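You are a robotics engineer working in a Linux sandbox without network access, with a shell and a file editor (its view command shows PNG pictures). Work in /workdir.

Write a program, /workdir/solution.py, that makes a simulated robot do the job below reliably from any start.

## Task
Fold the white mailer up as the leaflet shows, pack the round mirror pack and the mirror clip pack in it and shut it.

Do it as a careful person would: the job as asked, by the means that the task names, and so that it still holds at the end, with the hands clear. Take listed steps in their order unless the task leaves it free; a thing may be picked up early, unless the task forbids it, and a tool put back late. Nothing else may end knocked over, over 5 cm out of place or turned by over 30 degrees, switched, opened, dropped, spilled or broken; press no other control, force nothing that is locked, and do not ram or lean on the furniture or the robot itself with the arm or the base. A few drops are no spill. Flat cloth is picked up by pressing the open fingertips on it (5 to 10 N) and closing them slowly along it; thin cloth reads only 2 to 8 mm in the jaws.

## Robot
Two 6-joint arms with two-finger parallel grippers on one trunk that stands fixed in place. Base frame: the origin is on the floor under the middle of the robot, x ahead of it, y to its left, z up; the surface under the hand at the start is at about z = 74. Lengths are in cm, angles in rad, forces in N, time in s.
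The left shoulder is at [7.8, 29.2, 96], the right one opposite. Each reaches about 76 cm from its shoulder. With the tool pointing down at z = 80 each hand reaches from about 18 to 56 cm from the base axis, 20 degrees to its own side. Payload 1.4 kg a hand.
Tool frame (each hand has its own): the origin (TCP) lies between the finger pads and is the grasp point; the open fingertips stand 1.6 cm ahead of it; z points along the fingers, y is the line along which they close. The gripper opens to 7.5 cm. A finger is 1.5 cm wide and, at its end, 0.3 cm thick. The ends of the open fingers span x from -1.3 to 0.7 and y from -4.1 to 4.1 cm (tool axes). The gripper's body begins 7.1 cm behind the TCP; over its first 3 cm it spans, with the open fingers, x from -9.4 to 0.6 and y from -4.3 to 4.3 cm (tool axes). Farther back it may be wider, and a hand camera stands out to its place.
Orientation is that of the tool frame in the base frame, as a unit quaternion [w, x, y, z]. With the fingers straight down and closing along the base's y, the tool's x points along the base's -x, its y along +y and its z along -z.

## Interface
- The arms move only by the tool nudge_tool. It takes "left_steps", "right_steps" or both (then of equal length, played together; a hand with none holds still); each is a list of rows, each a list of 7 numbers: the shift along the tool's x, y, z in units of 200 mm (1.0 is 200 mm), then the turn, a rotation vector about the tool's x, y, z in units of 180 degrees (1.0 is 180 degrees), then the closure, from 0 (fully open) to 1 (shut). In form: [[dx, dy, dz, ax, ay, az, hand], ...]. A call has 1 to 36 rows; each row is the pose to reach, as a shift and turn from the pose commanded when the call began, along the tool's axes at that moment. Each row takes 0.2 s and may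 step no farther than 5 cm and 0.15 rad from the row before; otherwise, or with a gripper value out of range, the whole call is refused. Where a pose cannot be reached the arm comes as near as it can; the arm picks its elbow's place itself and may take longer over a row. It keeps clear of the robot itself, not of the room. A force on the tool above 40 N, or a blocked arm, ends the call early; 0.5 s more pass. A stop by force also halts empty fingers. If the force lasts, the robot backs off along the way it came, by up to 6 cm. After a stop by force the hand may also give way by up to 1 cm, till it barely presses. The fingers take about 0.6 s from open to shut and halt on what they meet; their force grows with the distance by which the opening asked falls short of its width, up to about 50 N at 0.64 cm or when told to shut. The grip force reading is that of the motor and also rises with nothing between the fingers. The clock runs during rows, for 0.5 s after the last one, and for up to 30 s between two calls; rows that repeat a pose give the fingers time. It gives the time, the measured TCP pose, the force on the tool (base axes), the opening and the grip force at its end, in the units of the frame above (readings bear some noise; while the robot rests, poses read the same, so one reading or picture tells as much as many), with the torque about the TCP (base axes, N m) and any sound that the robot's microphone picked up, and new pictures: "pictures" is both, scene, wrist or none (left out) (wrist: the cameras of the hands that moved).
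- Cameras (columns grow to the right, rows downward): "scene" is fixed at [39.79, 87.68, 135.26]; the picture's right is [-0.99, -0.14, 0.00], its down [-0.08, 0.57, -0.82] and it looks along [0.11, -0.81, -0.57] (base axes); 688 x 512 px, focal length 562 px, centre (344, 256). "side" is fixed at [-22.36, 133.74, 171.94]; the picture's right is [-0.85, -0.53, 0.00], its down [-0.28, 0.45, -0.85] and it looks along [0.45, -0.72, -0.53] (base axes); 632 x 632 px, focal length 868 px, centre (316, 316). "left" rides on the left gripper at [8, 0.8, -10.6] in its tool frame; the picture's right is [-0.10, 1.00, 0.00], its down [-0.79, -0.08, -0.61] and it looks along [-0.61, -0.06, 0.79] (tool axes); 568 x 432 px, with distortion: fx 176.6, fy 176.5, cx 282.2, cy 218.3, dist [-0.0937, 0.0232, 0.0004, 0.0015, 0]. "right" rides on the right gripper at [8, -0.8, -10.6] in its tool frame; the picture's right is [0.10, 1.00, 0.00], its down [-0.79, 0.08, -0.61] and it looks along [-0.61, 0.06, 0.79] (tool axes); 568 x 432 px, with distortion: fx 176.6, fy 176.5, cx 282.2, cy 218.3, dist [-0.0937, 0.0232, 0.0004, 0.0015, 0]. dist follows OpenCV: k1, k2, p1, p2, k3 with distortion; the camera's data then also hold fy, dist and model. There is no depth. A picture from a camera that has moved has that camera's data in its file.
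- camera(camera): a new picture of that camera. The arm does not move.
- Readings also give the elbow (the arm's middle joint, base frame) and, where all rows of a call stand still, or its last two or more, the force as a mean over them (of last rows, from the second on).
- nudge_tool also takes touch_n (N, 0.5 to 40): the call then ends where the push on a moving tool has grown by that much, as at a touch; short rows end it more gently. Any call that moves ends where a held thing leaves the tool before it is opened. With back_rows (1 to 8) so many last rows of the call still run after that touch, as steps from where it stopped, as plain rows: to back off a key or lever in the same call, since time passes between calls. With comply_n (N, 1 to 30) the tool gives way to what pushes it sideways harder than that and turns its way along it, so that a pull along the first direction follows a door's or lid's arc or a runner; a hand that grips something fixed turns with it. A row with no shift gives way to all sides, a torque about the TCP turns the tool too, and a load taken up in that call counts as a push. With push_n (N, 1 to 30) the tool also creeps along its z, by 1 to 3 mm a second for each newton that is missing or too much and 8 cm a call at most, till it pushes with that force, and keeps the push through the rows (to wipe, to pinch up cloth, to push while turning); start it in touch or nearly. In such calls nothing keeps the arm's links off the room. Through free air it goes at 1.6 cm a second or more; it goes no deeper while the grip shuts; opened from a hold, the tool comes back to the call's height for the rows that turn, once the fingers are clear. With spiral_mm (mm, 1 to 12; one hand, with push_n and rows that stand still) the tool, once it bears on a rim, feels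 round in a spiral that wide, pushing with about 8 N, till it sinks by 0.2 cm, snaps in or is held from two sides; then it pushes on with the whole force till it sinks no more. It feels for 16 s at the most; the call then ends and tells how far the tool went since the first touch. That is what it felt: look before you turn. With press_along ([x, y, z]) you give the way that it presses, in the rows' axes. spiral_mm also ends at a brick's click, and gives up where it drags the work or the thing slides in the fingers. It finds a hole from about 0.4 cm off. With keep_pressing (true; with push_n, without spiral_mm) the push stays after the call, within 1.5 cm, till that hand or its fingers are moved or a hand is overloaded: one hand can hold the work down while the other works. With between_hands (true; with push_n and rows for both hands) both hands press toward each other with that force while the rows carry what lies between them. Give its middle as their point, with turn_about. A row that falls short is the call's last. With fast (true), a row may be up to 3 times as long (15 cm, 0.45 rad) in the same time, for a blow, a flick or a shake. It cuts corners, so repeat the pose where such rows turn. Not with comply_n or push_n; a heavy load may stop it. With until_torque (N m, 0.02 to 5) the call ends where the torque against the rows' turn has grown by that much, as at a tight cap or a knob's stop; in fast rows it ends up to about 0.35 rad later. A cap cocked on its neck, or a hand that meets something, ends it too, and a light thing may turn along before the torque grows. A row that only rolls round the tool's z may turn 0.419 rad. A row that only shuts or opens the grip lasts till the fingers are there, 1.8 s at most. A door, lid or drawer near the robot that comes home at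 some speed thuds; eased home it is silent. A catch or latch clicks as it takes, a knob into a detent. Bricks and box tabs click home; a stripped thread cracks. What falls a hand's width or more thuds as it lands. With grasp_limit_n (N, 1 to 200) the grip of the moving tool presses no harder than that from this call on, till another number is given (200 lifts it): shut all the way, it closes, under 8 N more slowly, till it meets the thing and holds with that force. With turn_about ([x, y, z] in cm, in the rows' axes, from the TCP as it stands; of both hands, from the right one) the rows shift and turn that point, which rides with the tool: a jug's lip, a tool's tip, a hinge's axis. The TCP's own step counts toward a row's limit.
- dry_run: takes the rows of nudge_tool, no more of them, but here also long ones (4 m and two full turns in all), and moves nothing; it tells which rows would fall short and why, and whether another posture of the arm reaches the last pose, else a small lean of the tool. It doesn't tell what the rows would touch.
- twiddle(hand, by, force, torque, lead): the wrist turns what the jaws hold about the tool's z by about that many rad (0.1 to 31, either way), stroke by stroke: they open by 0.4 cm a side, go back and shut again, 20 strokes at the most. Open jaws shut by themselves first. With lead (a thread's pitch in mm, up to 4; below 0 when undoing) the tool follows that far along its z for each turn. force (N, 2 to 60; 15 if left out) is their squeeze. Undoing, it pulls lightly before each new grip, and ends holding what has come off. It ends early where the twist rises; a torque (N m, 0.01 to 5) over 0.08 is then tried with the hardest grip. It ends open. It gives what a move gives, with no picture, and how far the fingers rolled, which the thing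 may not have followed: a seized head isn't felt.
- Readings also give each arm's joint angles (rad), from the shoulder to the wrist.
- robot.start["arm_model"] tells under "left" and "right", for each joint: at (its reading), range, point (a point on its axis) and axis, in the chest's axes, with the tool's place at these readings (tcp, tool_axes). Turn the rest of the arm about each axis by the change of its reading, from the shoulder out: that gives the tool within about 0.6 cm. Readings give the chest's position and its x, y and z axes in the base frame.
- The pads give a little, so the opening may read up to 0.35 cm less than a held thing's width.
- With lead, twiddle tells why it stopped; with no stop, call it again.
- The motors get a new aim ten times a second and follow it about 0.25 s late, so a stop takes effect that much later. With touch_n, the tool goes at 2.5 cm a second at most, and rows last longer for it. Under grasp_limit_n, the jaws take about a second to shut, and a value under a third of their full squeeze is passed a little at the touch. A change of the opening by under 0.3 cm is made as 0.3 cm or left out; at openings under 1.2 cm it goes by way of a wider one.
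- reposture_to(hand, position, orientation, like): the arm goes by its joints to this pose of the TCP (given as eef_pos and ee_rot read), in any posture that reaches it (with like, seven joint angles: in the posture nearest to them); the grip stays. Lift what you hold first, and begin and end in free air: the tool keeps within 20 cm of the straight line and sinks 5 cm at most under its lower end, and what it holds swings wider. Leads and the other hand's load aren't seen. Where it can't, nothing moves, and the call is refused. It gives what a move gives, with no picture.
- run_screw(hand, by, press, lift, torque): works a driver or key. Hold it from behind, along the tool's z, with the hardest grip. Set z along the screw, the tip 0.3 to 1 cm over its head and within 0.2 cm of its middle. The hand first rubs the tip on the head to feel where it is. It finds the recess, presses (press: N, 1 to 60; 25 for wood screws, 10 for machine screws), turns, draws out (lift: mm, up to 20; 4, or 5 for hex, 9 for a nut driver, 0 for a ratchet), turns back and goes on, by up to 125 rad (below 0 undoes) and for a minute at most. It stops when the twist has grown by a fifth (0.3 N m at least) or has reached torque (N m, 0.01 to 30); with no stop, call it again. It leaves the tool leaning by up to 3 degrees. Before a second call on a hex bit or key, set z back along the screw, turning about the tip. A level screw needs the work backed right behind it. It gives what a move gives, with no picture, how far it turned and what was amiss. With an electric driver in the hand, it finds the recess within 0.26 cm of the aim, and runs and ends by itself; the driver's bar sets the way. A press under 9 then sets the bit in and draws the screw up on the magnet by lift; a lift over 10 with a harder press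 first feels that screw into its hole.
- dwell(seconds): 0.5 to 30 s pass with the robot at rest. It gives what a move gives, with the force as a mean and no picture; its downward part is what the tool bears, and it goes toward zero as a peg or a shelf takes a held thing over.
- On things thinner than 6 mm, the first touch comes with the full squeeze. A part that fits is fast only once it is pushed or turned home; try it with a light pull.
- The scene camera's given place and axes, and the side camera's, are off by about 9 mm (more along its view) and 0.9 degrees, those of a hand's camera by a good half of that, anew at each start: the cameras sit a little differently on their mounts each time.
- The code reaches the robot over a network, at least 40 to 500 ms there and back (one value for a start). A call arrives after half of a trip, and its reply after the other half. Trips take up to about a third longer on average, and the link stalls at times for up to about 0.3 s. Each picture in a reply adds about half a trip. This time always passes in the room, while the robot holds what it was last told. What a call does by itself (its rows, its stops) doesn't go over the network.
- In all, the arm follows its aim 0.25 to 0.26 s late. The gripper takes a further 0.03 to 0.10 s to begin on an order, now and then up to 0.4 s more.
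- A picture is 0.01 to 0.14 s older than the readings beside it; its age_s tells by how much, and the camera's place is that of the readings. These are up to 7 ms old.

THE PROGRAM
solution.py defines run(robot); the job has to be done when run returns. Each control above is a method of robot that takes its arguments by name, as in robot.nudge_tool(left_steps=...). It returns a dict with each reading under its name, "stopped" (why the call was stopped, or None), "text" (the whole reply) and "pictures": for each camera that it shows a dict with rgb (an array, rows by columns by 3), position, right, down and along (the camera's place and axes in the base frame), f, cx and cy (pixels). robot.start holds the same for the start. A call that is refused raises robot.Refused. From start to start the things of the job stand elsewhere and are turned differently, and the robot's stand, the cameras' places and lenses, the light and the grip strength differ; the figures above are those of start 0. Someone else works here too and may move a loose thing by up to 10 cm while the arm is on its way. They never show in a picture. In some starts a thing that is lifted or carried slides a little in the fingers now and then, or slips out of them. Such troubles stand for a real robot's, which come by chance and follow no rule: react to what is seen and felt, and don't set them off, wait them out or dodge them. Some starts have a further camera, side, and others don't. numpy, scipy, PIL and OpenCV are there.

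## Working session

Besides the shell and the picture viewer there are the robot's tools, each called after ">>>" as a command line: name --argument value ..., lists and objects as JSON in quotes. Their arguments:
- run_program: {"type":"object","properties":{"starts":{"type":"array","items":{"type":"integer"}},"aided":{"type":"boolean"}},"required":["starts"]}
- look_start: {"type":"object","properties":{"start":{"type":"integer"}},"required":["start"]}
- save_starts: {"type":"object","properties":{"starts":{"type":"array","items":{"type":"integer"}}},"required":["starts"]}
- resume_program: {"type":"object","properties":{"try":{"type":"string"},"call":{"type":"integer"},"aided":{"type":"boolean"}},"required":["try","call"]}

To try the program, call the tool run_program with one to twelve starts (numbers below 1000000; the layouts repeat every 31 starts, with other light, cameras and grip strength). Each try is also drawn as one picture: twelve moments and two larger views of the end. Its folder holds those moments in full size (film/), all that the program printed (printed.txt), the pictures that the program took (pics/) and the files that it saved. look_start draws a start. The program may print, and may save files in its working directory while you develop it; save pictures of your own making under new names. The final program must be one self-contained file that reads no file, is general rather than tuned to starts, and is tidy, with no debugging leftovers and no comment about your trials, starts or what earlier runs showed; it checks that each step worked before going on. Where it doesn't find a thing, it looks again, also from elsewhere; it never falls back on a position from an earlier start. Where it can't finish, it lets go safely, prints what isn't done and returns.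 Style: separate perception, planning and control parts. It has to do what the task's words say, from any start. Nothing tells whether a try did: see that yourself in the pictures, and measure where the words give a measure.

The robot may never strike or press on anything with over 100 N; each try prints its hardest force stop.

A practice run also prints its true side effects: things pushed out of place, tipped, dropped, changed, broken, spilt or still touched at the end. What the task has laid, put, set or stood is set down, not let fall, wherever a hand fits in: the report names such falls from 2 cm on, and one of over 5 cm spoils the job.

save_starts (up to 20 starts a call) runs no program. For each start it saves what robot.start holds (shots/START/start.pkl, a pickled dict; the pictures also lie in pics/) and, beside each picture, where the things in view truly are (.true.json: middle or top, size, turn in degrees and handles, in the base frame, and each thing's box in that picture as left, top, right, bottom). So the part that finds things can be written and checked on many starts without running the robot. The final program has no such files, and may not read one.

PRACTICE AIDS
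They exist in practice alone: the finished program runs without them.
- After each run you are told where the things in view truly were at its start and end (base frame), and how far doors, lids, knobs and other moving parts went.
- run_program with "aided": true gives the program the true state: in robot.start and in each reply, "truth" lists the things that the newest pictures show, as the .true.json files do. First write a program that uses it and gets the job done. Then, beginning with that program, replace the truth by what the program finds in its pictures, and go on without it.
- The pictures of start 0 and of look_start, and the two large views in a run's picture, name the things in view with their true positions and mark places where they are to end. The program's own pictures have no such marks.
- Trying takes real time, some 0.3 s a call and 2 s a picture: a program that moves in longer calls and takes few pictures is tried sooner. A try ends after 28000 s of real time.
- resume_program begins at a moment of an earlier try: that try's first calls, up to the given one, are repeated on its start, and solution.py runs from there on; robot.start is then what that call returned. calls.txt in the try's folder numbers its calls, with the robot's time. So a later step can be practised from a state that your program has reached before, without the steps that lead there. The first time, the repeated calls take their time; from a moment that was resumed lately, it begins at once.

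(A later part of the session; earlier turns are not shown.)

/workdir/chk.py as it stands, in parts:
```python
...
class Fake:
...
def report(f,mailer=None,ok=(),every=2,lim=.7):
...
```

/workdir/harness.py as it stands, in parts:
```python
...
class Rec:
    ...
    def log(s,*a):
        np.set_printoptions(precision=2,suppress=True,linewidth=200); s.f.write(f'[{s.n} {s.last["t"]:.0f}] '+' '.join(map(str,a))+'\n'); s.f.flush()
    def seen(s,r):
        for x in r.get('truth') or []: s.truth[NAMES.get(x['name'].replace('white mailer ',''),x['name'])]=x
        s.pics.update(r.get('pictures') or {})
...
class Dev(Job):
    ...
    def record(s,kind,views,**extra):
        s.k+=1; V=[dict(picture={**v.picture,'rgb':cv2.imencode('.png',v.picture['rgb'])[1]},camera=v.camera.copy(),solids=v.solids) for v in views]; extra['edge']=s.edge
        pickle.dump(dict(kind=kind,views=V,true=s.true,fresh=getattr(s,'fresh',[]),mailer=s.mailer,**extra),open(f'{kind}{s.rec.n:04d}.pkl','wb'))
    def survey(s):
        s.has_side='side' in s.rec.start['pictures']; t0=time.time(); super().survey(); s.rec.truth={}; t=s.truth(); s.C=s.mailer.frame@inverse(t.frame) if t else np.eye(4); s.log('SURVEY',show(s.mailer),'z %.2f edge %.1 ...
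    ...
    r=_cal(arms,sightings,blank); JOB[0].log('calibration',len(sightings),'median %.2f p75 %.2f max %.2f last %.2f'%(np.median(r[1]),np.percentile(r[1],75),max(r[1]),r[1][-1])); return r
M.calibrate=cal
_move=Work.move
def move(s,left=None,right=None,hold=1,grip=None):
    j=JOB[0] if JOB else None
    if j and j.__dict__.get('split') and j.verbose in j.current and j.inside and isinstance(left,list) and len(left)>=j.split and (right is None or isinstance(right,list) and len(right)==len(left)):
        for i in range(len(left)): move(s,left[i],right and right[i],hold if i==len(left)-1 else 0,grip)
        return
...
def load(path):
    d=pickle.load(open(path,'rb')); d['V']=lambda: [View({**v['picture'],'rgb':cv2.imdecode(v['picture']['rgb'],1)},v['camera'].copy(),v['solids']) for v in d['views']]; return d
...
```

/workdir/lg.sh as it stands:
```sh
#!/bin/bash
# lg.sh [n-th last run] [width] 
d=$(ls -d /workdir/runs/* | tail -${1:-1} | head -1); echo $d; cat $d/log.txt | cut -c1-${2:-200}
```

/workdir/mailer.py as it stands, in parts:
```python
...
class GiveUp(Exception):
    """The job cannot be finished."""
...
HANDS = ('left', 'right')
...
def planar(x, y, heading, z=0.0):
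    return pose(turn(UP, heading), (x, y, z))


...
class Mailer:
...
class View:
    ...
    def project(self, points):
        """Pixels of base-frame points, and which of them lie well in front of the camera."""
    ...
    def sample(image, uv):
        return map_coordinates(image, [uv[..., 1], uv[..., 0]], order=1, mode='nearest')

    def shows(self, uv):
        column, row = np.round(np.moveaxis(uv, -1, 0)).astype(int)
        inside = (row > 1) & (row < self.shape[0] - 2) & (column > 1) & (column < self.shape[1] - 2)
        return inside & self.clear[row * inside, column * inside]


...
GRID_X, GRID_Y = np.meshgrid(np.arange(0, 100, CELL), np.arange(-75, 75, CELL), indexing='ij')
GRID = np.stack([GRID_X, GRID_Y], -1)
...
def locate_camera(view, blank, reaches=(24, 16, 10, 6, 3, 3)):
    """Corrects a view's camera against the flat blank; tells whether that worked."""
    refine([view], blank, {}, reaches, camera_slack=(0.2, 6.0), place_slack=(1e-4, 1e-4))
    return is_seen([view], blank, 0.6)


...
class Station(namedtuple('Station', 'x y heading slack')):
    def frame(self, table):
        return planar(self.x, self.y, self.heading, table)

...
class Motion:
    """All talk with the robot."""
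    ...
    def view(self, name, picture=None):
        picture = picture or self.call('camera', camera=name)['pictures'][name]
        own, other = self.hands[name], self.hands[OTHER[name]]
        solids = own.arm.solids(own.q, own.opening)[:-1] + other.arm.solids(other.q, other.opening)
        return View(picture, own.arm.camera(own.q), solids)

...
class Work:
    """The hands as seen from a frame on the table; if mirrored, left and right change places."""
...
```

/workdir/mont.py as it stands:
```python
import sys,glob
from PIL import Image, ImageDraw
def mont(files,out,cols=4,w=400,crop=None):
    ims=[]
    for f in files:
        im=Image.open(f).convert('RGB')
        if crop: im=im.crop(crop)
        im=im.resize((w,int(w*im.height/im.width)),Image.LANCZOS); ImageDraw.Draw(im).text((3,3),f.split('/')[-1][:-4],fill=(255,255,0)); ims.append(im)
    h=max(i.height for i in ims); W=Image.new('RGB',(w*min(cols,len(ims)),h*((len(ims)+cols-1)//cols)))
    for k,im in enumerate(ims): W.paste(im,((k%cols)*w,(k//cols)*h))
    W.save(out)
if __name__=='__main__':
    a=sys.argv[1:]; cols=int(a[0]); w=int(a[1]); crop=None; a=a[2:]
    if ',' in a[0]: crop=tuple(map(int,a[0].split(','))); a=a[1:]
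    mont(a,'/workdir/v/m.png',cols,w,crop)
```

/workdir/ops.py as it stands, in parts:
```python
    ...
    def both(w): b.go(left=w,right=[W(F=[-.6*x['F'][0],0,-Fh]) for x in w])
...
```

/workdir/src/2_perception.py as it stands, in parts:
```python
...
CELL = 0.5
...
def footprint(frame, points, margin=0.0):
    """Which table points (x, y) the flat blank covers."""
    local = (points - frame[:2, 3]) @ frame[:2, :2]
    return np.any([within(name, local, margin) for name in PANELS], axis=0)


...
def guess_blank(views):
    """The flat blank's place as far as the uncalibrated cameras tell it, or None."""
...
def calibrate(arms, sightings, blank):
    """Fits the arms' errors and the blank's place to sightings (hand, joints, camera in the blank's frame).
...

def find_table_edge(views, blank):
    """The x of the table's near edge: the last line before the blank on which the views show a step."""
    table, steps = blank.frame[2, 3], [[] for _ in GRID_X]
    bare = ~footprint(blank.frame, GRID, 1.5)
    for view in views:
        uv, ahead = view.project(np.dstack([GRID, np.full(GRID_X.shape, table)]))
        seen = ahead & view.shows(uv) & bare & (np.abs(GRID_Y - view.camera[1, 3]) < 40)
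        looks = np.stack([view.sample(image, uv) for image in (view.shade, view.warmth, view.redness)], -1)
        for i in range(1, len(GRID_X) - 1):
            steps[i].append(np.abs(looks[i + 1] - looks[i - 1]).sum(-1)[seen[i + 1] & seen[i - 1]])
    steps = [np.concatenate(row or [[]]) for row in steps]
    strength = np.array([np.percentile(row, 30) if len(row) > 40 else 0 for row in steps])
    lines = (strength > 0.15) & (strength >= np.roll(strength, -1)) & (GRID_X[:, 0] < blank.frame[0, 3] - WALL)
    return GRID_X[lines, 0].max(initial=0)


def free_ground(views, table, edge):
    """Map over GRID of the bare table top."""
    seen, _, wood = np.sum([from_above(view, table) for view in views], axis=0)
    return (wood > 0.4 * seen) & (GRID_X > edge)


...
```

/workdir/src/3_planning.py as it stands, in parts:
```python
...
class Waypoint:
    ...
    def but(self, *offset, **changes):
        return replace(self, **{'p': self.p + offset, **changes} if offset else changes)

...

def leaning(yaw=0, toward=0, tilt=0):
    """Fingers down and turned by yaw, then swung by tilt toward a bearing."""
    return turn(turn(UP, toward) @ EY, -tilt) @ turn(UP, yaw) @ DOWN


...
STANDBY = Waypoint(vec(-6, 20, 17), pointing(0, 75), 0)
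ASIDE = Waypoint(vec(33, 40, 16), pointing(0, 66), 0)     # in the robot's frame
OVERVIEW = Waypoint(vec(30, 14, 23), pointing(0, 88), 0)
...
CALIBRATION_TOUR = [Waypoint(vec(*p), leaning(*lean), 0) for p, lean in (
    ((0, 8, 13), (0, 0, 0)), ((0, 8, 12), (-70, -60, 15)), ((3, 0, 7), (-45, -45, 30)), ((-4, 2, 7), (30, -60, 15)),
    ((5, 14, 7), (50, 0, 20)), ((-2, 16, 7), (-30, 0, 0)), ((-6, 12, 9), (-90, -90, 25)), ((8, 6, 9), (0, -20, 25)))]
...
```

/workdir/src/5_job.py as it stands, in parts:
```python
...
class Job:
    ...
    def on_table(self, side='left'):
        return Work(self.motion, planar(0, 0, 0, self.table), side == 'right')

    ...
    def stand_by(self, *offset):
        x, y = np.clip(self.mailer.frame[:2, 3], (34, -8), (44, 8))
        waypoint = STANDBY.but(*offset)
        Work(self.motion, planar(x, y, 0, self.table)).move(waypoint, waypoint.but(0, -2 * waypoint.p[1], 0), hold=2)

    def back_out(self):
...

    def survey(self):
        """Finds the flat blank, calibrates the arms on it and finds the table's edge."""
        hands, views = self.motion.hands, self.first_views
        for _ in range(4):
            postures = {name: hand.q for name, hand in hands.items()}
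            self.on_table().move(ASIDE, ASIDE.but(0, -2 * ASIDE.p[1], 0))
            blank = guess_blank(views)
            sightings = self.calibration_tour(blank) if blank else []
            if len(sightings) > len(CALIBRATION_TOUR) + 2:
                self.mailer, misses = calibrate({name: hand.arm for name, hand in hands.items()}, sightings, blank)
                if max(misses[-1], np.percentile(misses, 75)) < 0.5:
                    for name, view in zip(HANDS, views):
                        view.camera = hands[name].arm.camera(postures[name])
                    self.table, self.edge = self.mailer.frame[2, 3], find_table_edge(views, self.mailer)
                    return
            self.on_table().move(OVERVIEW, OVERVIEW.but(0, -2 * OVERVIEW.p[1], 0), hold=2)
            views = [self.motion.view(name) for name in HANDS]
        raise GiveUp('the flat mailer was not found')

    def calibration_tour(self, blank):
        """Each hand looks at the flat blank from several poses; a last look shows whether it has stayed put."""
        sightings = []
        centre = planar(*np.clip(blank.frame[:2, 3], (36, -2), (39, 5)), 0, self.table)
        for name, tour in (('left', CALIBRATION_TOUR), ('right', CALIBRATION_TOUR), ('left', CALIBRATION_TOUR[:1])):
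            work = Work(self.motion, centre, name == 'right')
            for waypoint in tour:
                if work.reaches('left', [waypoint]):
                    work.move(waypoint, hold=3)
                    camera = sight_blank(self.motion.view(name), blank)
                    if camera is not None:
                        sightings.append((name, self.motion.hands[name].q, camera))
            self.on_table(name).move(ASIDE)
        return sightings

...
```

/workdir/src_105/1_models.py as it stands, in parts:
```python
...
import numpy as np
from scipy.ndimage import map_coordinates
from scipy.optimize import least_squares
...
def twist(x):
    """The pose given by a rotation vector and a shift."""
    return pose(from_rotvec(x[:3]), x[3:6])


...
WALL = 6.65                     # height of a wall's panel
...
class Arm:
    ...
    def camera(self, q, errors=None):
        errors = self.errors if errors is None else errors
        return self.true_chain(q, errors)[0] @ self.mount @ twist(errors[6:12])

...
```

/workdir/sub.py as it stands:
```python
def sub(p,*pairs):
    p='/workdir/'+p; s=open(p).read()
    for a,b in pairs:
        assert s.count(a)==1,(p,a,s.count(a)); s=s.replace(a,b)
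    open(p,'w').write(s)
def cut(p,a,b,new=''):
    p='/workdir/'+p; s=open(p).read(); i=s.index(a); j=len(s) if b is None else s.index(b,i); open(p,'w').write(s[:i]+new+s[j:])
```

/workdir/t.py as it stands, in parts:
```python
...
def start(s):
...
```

```bash
cd /workdir; ./lg.sh 1 160 | head -12
```

```text
/workdir/runs/115_start17
[148 306] == lifting the front wall 
[151 310]     . l [-10.7   3.5   3.1] err [-0.3  0.2 -0.1] F [ 0. -0.  1.] o 7.49 >>  
[154 313]     . l [-10.6   3.5   0.2] err [-0.1  0.2  0. ] F [-2.  0. 18.] o 7.49 >>  
[157 315]     . l [-10.3   3.6   0.2] err [ 0.1  0.3 -0. ] F [-6.  2. 17.] o 7.45 >>  
[158 316]   STOP stopped in row 2 (left hand): the force on the tool passed its limit at 40 N (the readings are from after the stop); the commanded pose is now 
[160 316]     . l [-10.3   3.5   0.3] err [0. 0. 0.] F [-4. -0.  4.] o 6.99 >> (39.5 2.6 1.1) 
[160 316] PRINT Trouble with lifting the front wall: stopped in row 2 (left hand): the force on the tool passed its limit at 40 N (the readings are from after t
[163 318]     . l [29.4  5.7  0.4] err [-0.  -0.1  0. ] F [-4.  3.  4.] o 7.49 >> (39.7 2.6 1.1) 
[166 320]     . l [29.2  7.9  7.1] err [ 0.1 -0.1  0.1] F [-1.  0. -2.] o 7.49 >>  
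[169 322]     . l [29.3  7.9 15.1] err [ 0.2 -0.2  0.2] F [-2. -1. -2.] o 7.49 >>  
[173 325]     . l [34.3 19.3 16.9] err [-0.1  0.2 -0. ] F [ 4. -2.  1.] o 0.0 >>  
```

```bash
cd /workdir; ls runs/115_start17/film runs/115_start17/pics | head -40; python mont.py 2 688 runs/115_start17/pics/158_scene.png runs/115_start17/pics/156_scene.png runs/115_start17/pics/159_scene.png runs/115_start17/pics/160_scene.png 2>&1 | tail -1
```

```text
runs/115_start17/film:
00_305s.png
01_305s.png
02_310s.png
03_314s.png
04_315s.png
05_316s.png
06_318s.png
07_320s.png
08_322s.png
09_325s.png
10_326s.png
11_327s.png

runs/115_start17/pics:
180_scene.json
180_scene.png
182_side.json
182_side.png
183_scene.json
183_scene.png
185_side.json
185_side.png
186_scene.json
186_scene.png
188_side.json
188_side.png
189_scene.json
189_scene.png
191_side.json
191_side.png
192_scene.json
192_scene.png
194_side.json
194_side.png
195_scene.json
195_scene.png
197_side.json
197_side.png
198_scene.json
FileNotFoundError: [Errno 2] No such file or directory: 'runs/115_start17/pics/158_scene.png'
```

```bash
cd /workdir; python - <<'E'
from PIL import Image
a=Image.open('runs/115_start17/pics/186_scene.png').crop((300,150,560,350)).resize((780,600),Image.LANCZOS)
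b=Image.open('runs/115_start17/pics/185_side.png').crop((200,220,400,420)).resize((600,600),Image.LANCZOS)
c=Image.new('RGB',(1380,600)); c.paste(a,(0,0)); c.paste(b,(780,0)); c.save('v/m.png')
E
```

```text
(no output)
```

View /workdir/v/m.png

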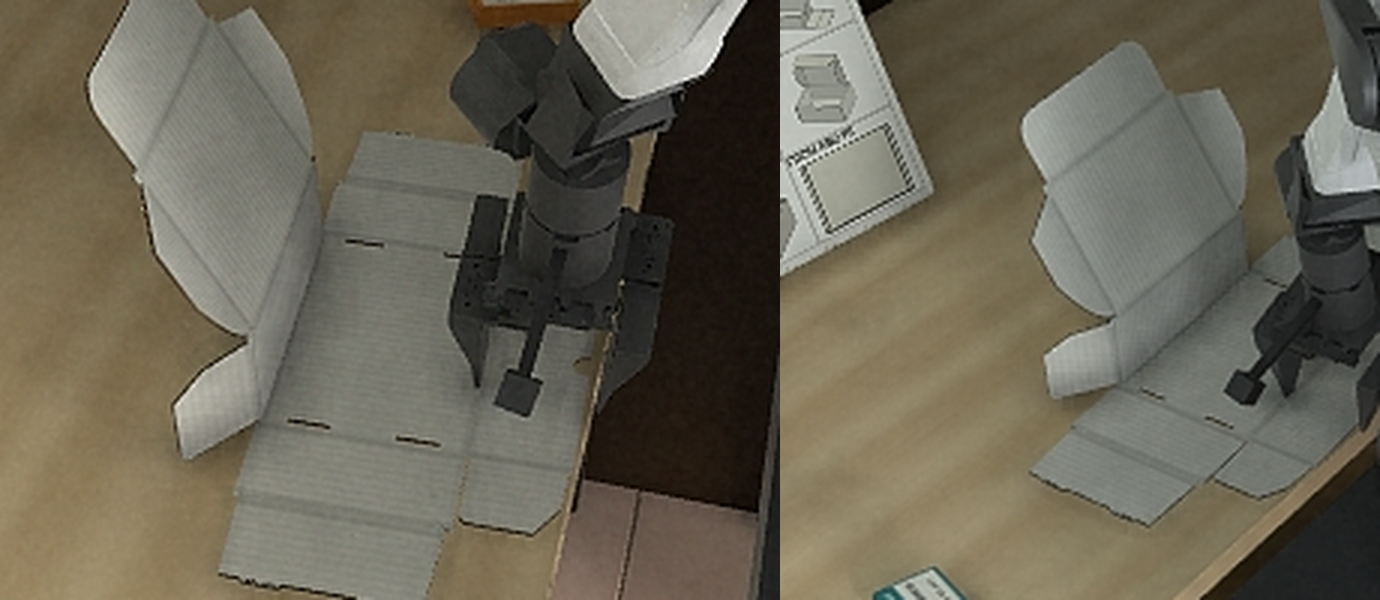

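```bash
cd /workdir; grep -l find_table_edge t*.py; grep -h SURVEY runs/1*/log.txt runs/09*/log.txt | cut -c1-100; python mont.py 2 568 shots/17/pics/*left.png shots/17/pics/*right.png shots/6/pics/*left.png shots/6/pics/*right.png
```

```text
t2.py
t9.py
[40 78] SURVEY (33.4 -1.8 -13.9)  z 74.02 edge 17.0 true (34.0 -1.9 -13.1)  52s
[40 95] SURVEY (36.4 -5.4 -27.8)  z 74.02 edge 21.0 true (37.6 -4.8 -26.9)  62s
[40 85] SURVEY (39.9 10.5 27.8)  z 74.01 edge 23.0 true (39.0 10.8 28.3)  56s
[40 79] SURVEY (31.2 -1.5 -17.9)  z 74.04 edge 17.0 true (32.1 -0.8 -16.1)  54s
[40 82] SURVEY (31.7 14.0 -28.8)  z 74.02 edge 0.0 true (31.8 13.8 -28.8)  55s
[40 81] SURVEY (35.5 17.2 35.8)  z 74.00 edge 19.0 true (38.6 17.0 35.3)  57s
[40 86] SURVEY (37.7 13.8 -21.9)  z 74.00 edge 16.0 true (38.7 13.8 -22.1)  46s
[40 75] SURVEY (42.3 9.9 -27.7)  z 74.00 edge 20.5 true (43.6 10.1 -27.2)  46s
[40 82] SURVEY (40.7 4.1 40.2)  z 74.00 edge 15.0 true (40.9 3.1 38.2)  49s
[40 76] SURVEY (37.2 7.0 10.8)  z 74.02 edge 16.5 true (38.0 7.3 11.2)  47s
[40 90] SURVEY (40.7 3.1 36.6)  z 74.02 edge 16.5 true (41.7 3.5 37.6)  53s
[40 76] SURVEY (41.9 13.6 29.3)  z 74.01 edge 13.0 true (42.9 14.7 31.0)  47s
[40 81] SURVEY (40.2 22.9 36.8)  z 74.02 edge 18.0 true (39.7 22.3 35.2)  47s
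```

View /workdir/v/m.png

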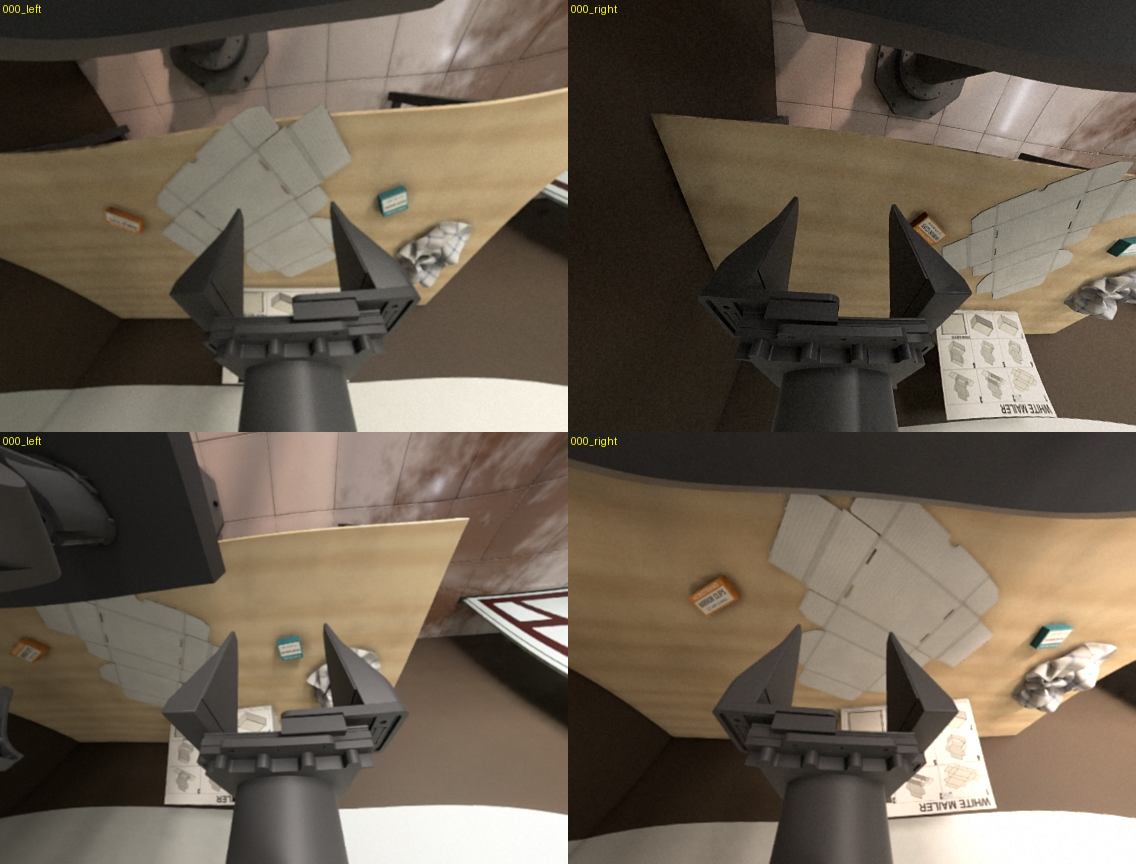

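```bash
cd /workdir; cat t9.py; ls shots | tr '\n' ' '; sed -n '/^def guess_blank/,/^def calibrate/p' src/2_perception.py
```

```text
from t import *
from multiprocessing import Pool
def job(s):
    st,t,V=start(s); m=t['white mailer']; Tm=Mailer(planar(*m['centre'][:2],m['yaw']+90,74)); V=list(V.values()); g=guess_blank(V)
    d=inverse(Tm.frame)@g.frame; ok=[v for v in V if locate_camera(v,Tm)]
    return find_table_edge(ok,Tm),len(ok),np.round([*d[:2,3],heading_of(d)],1)
R=Pool(2).map(job,range(31)); print([(i,float(r[0]),r[1],*map(float,r[2])) for i,r in enumerate(R)]); pickle.dump([float(r[0]) for r in R],open('v/edges.pkl','wb'))
0 1 10 11 12 13 14 15 16 17 18 19 2 20 21 22 23 24 25 26 27 28 29 3 30 4 5 6 7 8 9 def guess_blank(views):
    """The flat blank's place as far as the uncalibrated cameras tell it, or None."""
    for view in views:
        camera = sight_blank(view)
        if camera is not None:
            frame = view.camera @ inverse(camera)
            return Mailer(planar(*frame[:2, 3], heading_of(frame), TABLE))
    return None


def calibrate(arms, sightings, blank):
```

```bash
cd /workdir; cat > t25.py <<'E'
from t import *
from multiprocessing import Pool
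def job(s):
    st,t,V=start(s); m=t['white mailer']; Tm=Mailer(planar(*m['centre'][:2],m['yaw']+90,74)); V=list(V.values())
    ok=[v for v in V if locate_camera(v,Tm)]
    return [(st['pictures'][h],v.camera,v in ok) for h,v in zip(HANDS,V)],Tm,V
if __name__=='__main__':
    R=Pool(2).map(job,range(31)); pickle.dump([(r[1],r[2],[x[2] for x in r[0]]) for r in R],open('/tmp/views31.pkl','wb'))
    E=pickle.load(open('v/edges.pkl','rb')); print([(i,e) for i,e in enumerate(E)])
E
OMP_NUM_THREADS=1 python t25.py; cat > t26.py <<'E'
from t import *
D=pickle.load(open('/tmp/views31.pkl','rb')); E=pickle.load(open('v/edges.pkl','rb')); rows=[]
for s in eval(sys.argv[1]):
    Tm,V,ok=D[s]; ims=[]
    for v,o in zip(V,ok):
        uv,ahead=v.project(np.dstack([GRID,np.full(GRID_X.shape,74.)])); seen=ahead&v.shows(uv)
        im=np.stack([v.sample(v.shade,uv)+c for c in (v.sample(v.warmth,uv)*2/3,0,-v.sample(v.warmth,uv)/3)],-1); im=(np.exp(im).clip(0,255)*seen[...,None]).astype(np.uint8)[:90,30:270]
        im=cv2.resize(im,None,fx=2,fy=2); im[int(E[s]*4)+1,::6]=(255,0,0); cv2.putText(im,f'{s} {o}',(2,12),0,.4,(0,255,0)); ims.append(im)
    rows.append(np.hstack(ims))
cv2.imwrite('v/m.png',np.vstack(rows)[...,::-1])
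E
python t26.py "[17,6,7,9,14]"
```

```text
[(0, 27.5), (1, 22.5), (2, 17.5), (3, 22.5), (4, 22.5), (5, 17.5), (6, 0.0), (7, 17.5), (8, 27.0), (9, 22.0), (10, 16.0), (11, 17.5), (12, 22.5), (13, 27.0), (14, 22.5), (15, 17.5), (16, 17.5), (17, 27.0), (18, 17.5), (19, 27.0), (20, 17.5), (21, 22.5), (22, 16.0), (23, 22.5), (24, 22.5), (25, 0.0), (26, 22.5), (27, 17.5), (28, 17.0), (29, 27.5), (30, 31.5)]Traceback (most recent call last):
  File "/workdir/t26.py", line 3, in <module>
    for s in eval(sys.argv[1]):
                  ^^^
NameError: name 'sys' is not defined. Did you forget to import 'sys'?
```

View /workdir/v/m.png

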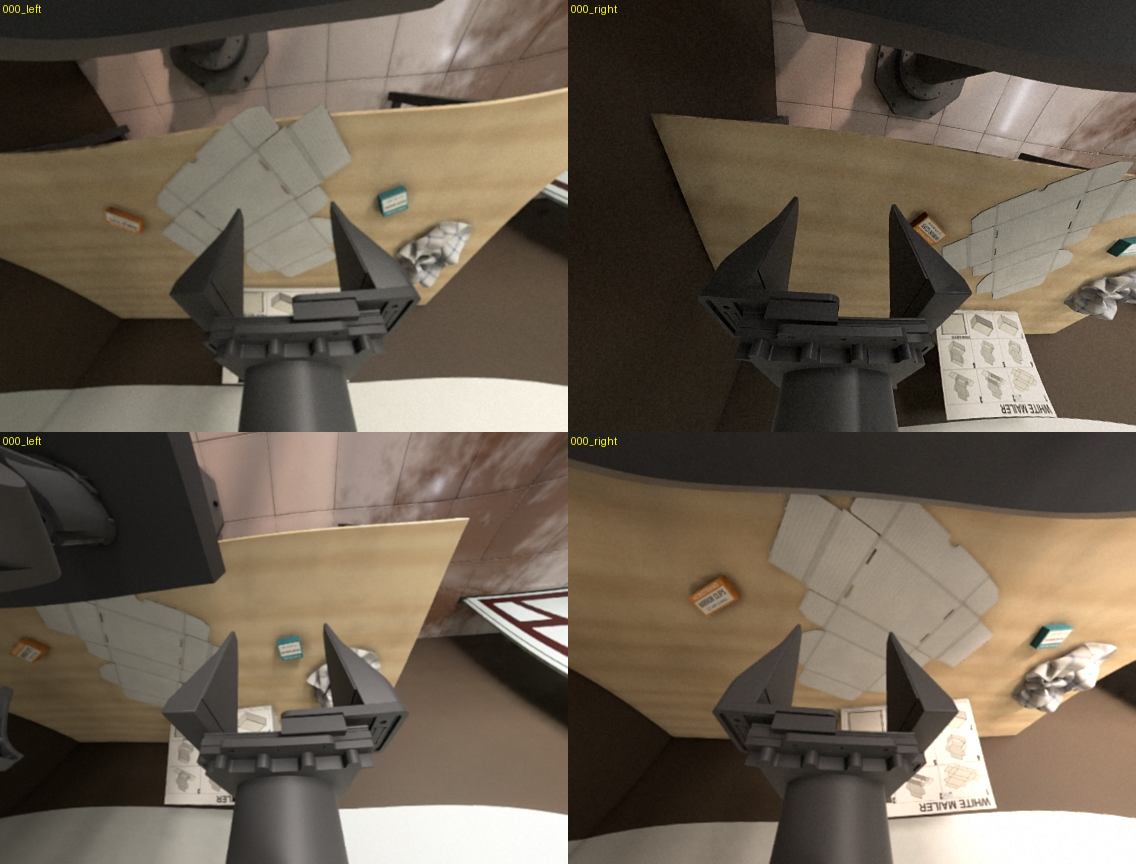

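```bash
cd /workdir; cat > t26.py <<'E'
import sys
from t import *
from multiprocessing import Pool
D=pickle.load(open('/tmp/views31.pkl','rb')); E=pickle.load(open('v/edges.pkl','rb'))
def job(s):
    Tm,V,ok=D[s]; rng=np.random.default_rng(s); out=[]; V=[v for v,o in zip(V,ok) if o]
    for yaw in (0,-3,-1.5,2,3.5):
        C=planar(38,3,yaw)@planar(-38,-3,0); W=[copy(v) for v in V]
        for v in W: v.camera=C@v.camera@twist(np.r_[rng.normal(0,0.006,3),rng.normal(0,.2,3)]*(yaw!=0))
        out.append(round(float(find_table_edge(W,Mailer(C@Tm.frame))),1))
    return out
for s,r in enumerate(Pool(2).map(job,range(31))):
    if len(sys.argv)>1 or np.abs(np.array(r)-E[s]).max()>1: print(s,E[s],r)
E
export OMP_NUM_THREADS=1; python t26.py | wc -l
python - <<'E'
from sub import *
cut('src/2_perception.py','def find_table_edge','def free_ground','''def step_lines(view, blank):
    """The lines before the blank, about square to x, all along which a view shows a step: their x at y = 0."""
    def looks(points):
        uv, ahead = view.project(np.dstack([points, np.full(points.shape[:2], blank.frame[2, 3])]))
        values = np.stack([view.sample(image, uv) for image in (view.shade, view.warmth, view.redness)], -1)
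        return np.where((ahead & view.shows(uv) & ~footprint(blank.frame, points, 1.5))[..., None], values, np.nan)

    xs = np.arange(8, blank.frame[0, 3] - WALL, CELL)
    x, y = np.meshgrid(xs, view.camera[1, 3] + np.arange(-40, 40), indexing='ij')
    strength = np.zeros(len(xs))
    for slope in np.linspace(-0.08, 0.08, 17):
        values = looks(np.dstack([x + slope * y, y]))
        for i, steps in enumerate(np.abs(values[2:] - values[:-2]).sum(-1), 1):
            if np.isfinite(steps).sum() > 25:
                strength[i] = max(strength[i], np.nanpercentile(steps, 25))
    return xs[(strength > 0.15) & (strength >= maximum_filter1d(strength, 7))]


def find_table_edge(views, blank):
    """The x of the table's near edge, or 0 where it lies too near the robot to be seen or to matter."""
    return np.concatenate([step_lines(view, blank) for view in views]).max(initial=0)


''')
sub('src/1_models.py',("from scipy.ndimage import map_coordinates","from scipy.ndimage import map_coordinates, maximum_filter1d"))
E
./build.sh; time python t26.py 1
```

```text
30
0 27.5 [27.0, 27.0, 27.0, 27.0, 27.0]
1 22.5 [22.0, 22.5, 22.5, 22.5, 22.0]
2 17.5 [17.0, 17.0, 17.0, 18.0, 18.0]
3 22.5 [22.5, 22.5, 22.5, 22.5, 23.5]
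4 22.5 [22.0, 21.5, 22.0, 22.0, 21.5]
5 17.5 [17.0, 17.0, 17.0, 17.0, 18.0]
6 0.0 [15.5, 15.5, 15.5, 15.5, 16.0]
7 17.5 [17.0, 16.5, 17.5, 17.5, 17.5]
8 27.0 [27.0, 27.0, 27.5, 28.0, 27.0]
9 22.0 [22.0, 22.5, 22.0, 22.5, 22.5]
10 16.0 [16.0, 16.0, 16.5, 15.5, 16.0]
11 17.5 [17.0, 17.0, 17.0, 17.5, 17.0]
12 22.5 [22.5, 23.0, 22.0, 22.0, 22.5]
13 27.0 [27.0, 27.0, 26.5, 27.0, 27.0]
14 22.5 [22.0, 22.5, 22.0, 22.5, 22.5]
15 17.5 [17.0, 17.5, 16.0, 16.5, 17.0]
16 17.5 [17.5, 17.5, 17.0, 17.5, 17.5]
17 27.0 [26.5, 26.5, 27.0, 26.5, 26.5]
18 17.5 [17.0, 17.0, 17.5, 17.5, 17.5]
19 27.0 [28.5, 28.5, 28.5, 28.5, 29.0]
20 17.5 [17.5, 17.0, 18.0, 18.0, 18.0]
21 22.5 [22.0, 21.5, 21.5, 21.0, 21.5]
22 16.0 [15.5, 15.5, 14.5, 15.5, 15.0]
23 22.5 [22.0, 22.0, 22.5, 22.0, 22.5]
24 22.5 [22.5, 21.5, 22.5, 22.0, 23.0]
25 0.0 [17.0, 16.5, 17.0, 17.0, 0.0]
26 22.5 [22.0, 22.0, 21.5, 22.5, 22.5]
27 17.5 [17.0, 17.5, 17.0, 17.0, 17.5]
28 17.0 [17.0, 16.5, 17.0, 17.5, 17.0]
29 27.5 [27.0, 27.0, 28.0, 27.0, 28.0]
30 31.5 [31.0, 31.5, 31.5, 32.0, 32.0]
real	0m19.628s
user	0m31.001s
sys	0m0.235s
```

```bash
cd /workdir; cat > t27.py <<'E'
import sys
from t import *
D=pickle.load(open('/tmp/views31.pkl','rb')); rows=[]
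for s in eval(sys.argv[1]):
    Tm,V,ok=D[s]; ims=[]
    for v,o in zip(V,ok):
        uv,ahead=v.project(np.dstack([GRID,np.full(GRID_X.shape,74.)])); seen=ahead&v.shows(uv)
        im=np.stack([v.sample(v.shade,uv)+c for c in (v.sample(v.warmth,uv)*2/3,0,-v.sample(v.warmth,uv)/3)],-1); im=(np.exp(im).clip(0,255)*seen[...,None]).astype(np.uint8)[20:90,30:270]
        im=cv2.resize(im,None,fx=2,fy=2); L=step_lines(v,Tm); print(s,o,L)
        for e in L: im[max(0,int(e*4)+1-40),::6]=(255,0,0)
        cv2.putText(im,f'{s} {o}',(2,12),0,.4,(0,255,0)); ims.append(im)
    rows.append(np.hstack(ims))
cv2.imwrite('v/m.png',np.vstack(rows)[...,::-1])
E
python t27.py "[19,21,30]"
```

```text
19 True [27.]
19 True [17.5 28.5]
21 True []
21 True [22.]
30 True [30.]
30 True [13. 31.]
```

View /workdir/v/m.png

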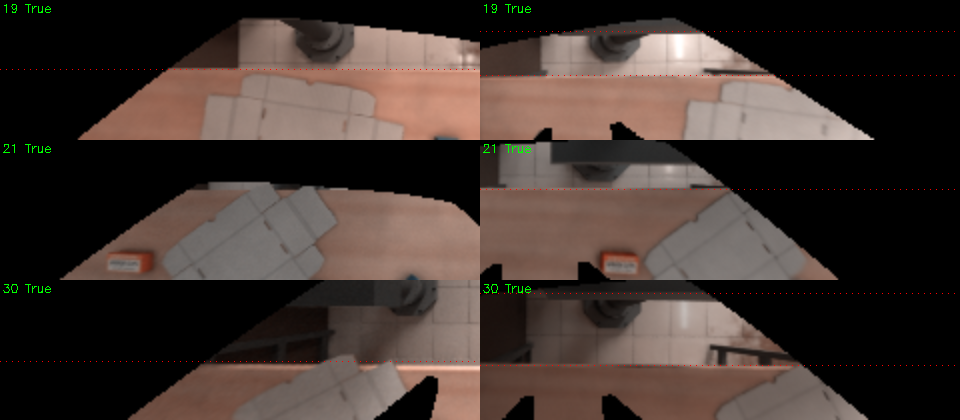

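```bash
cd /workdir; python - <<'E'
from sub import *
sub('src/2_perception.py',("""    return np.concatenate([step_lines(view, blank) for view in views]).max(initial=0)
""","""    lines = np.concatenate([[0.0]] + [step_lines(view, blank) for view in views])
    return lines[lines > lines.max() - 2.5].mean()
"""))
cut('src/5_job.py','    def survey(self):','    def calibration_tour','''    def survey(self):
        """Finds the flat blank, calibrates the arms on it and finds the table's edge."""
        views = self.first_views
        for _ in range(4):
            self.on_table().move(*both(ASIDE))
            blank = guess_blank(views)
            calibrated = blank is not None and self.calibrate_on(blank)
            self.on_table().move(*both(OVERVIEW), hold=2)
            views = [self.motion.view(name) for name in HANDS]
            if calibrated:
                self.table, self.edge = self.mailer.frame[2, 3], find_table_edge(views, self.mailer)
                self.on_table().move(*both(ASIDE))
                return
        raise GiveUp('the flat mailer was not found')

    def calibrate_on(self, blank):
        """Tells whether the arms' errors and the blank's place could be found."""
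        sightings = self.calibration_tour(blank)
        if len(sightings) < len(CALIBRATION_TOUR) + 3:
            return False
        self.mailer, misses = calibrate({name: hand.arm for name, hand in self.motion.hands.items()}, sightings, blank)
        return max(misses[-1], np.percentile(misses, 75)) < 0.5

''')
sub('src/5_job.py',("""        waypoint = STANDBY.but(*offset)
        Work(self.motion, planar(x, y, 0, self.table)).move(waypoint, waypoint.but(0, -2 * waypoint.p[1], 0), hold=2)
""","""        Work(self.motion, planar(x, y, 0, self.table)).move(*both(STANDBY.but(*offset)), hold=2)
"""))
sub('src/3_planning.py',("""def leaning(yaw=0""",'''def both(waypoint):
    """A waypoint for the left hand and its like for the right one."""
    return waypoint, waypoint.but(0, -2 * waypoint.p[1], 0)


def leaning(yaw=0'''))
sub('harness.py',("M.calibrate=cal\n","""M.calibrate=cal
_edge=M.find_table_edge
def edge_(views,blank):
    JOB[0].record('edge',views); JOB[0].log('lines',*[step_lines(v,blank) for v in views]); return _edge(views,blank)
M.find_table_edge=edge_
"""))
E
./build.sh; cat > t28.py <<'E'
from chk import *
import chk; chk.APART=9
f=Fake(); mo=Motion(f); w=Work(mo,planar(0,0,0,74)); w.move(*both(ASIDE)); f.rows=[]; w.move(*both(OVERVIEW)); w.move(*both(ASIDE)); print(report(f) or 'ok')
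E
python t28.py; ./res.sh 0 0 ""
```

```text
ok
```

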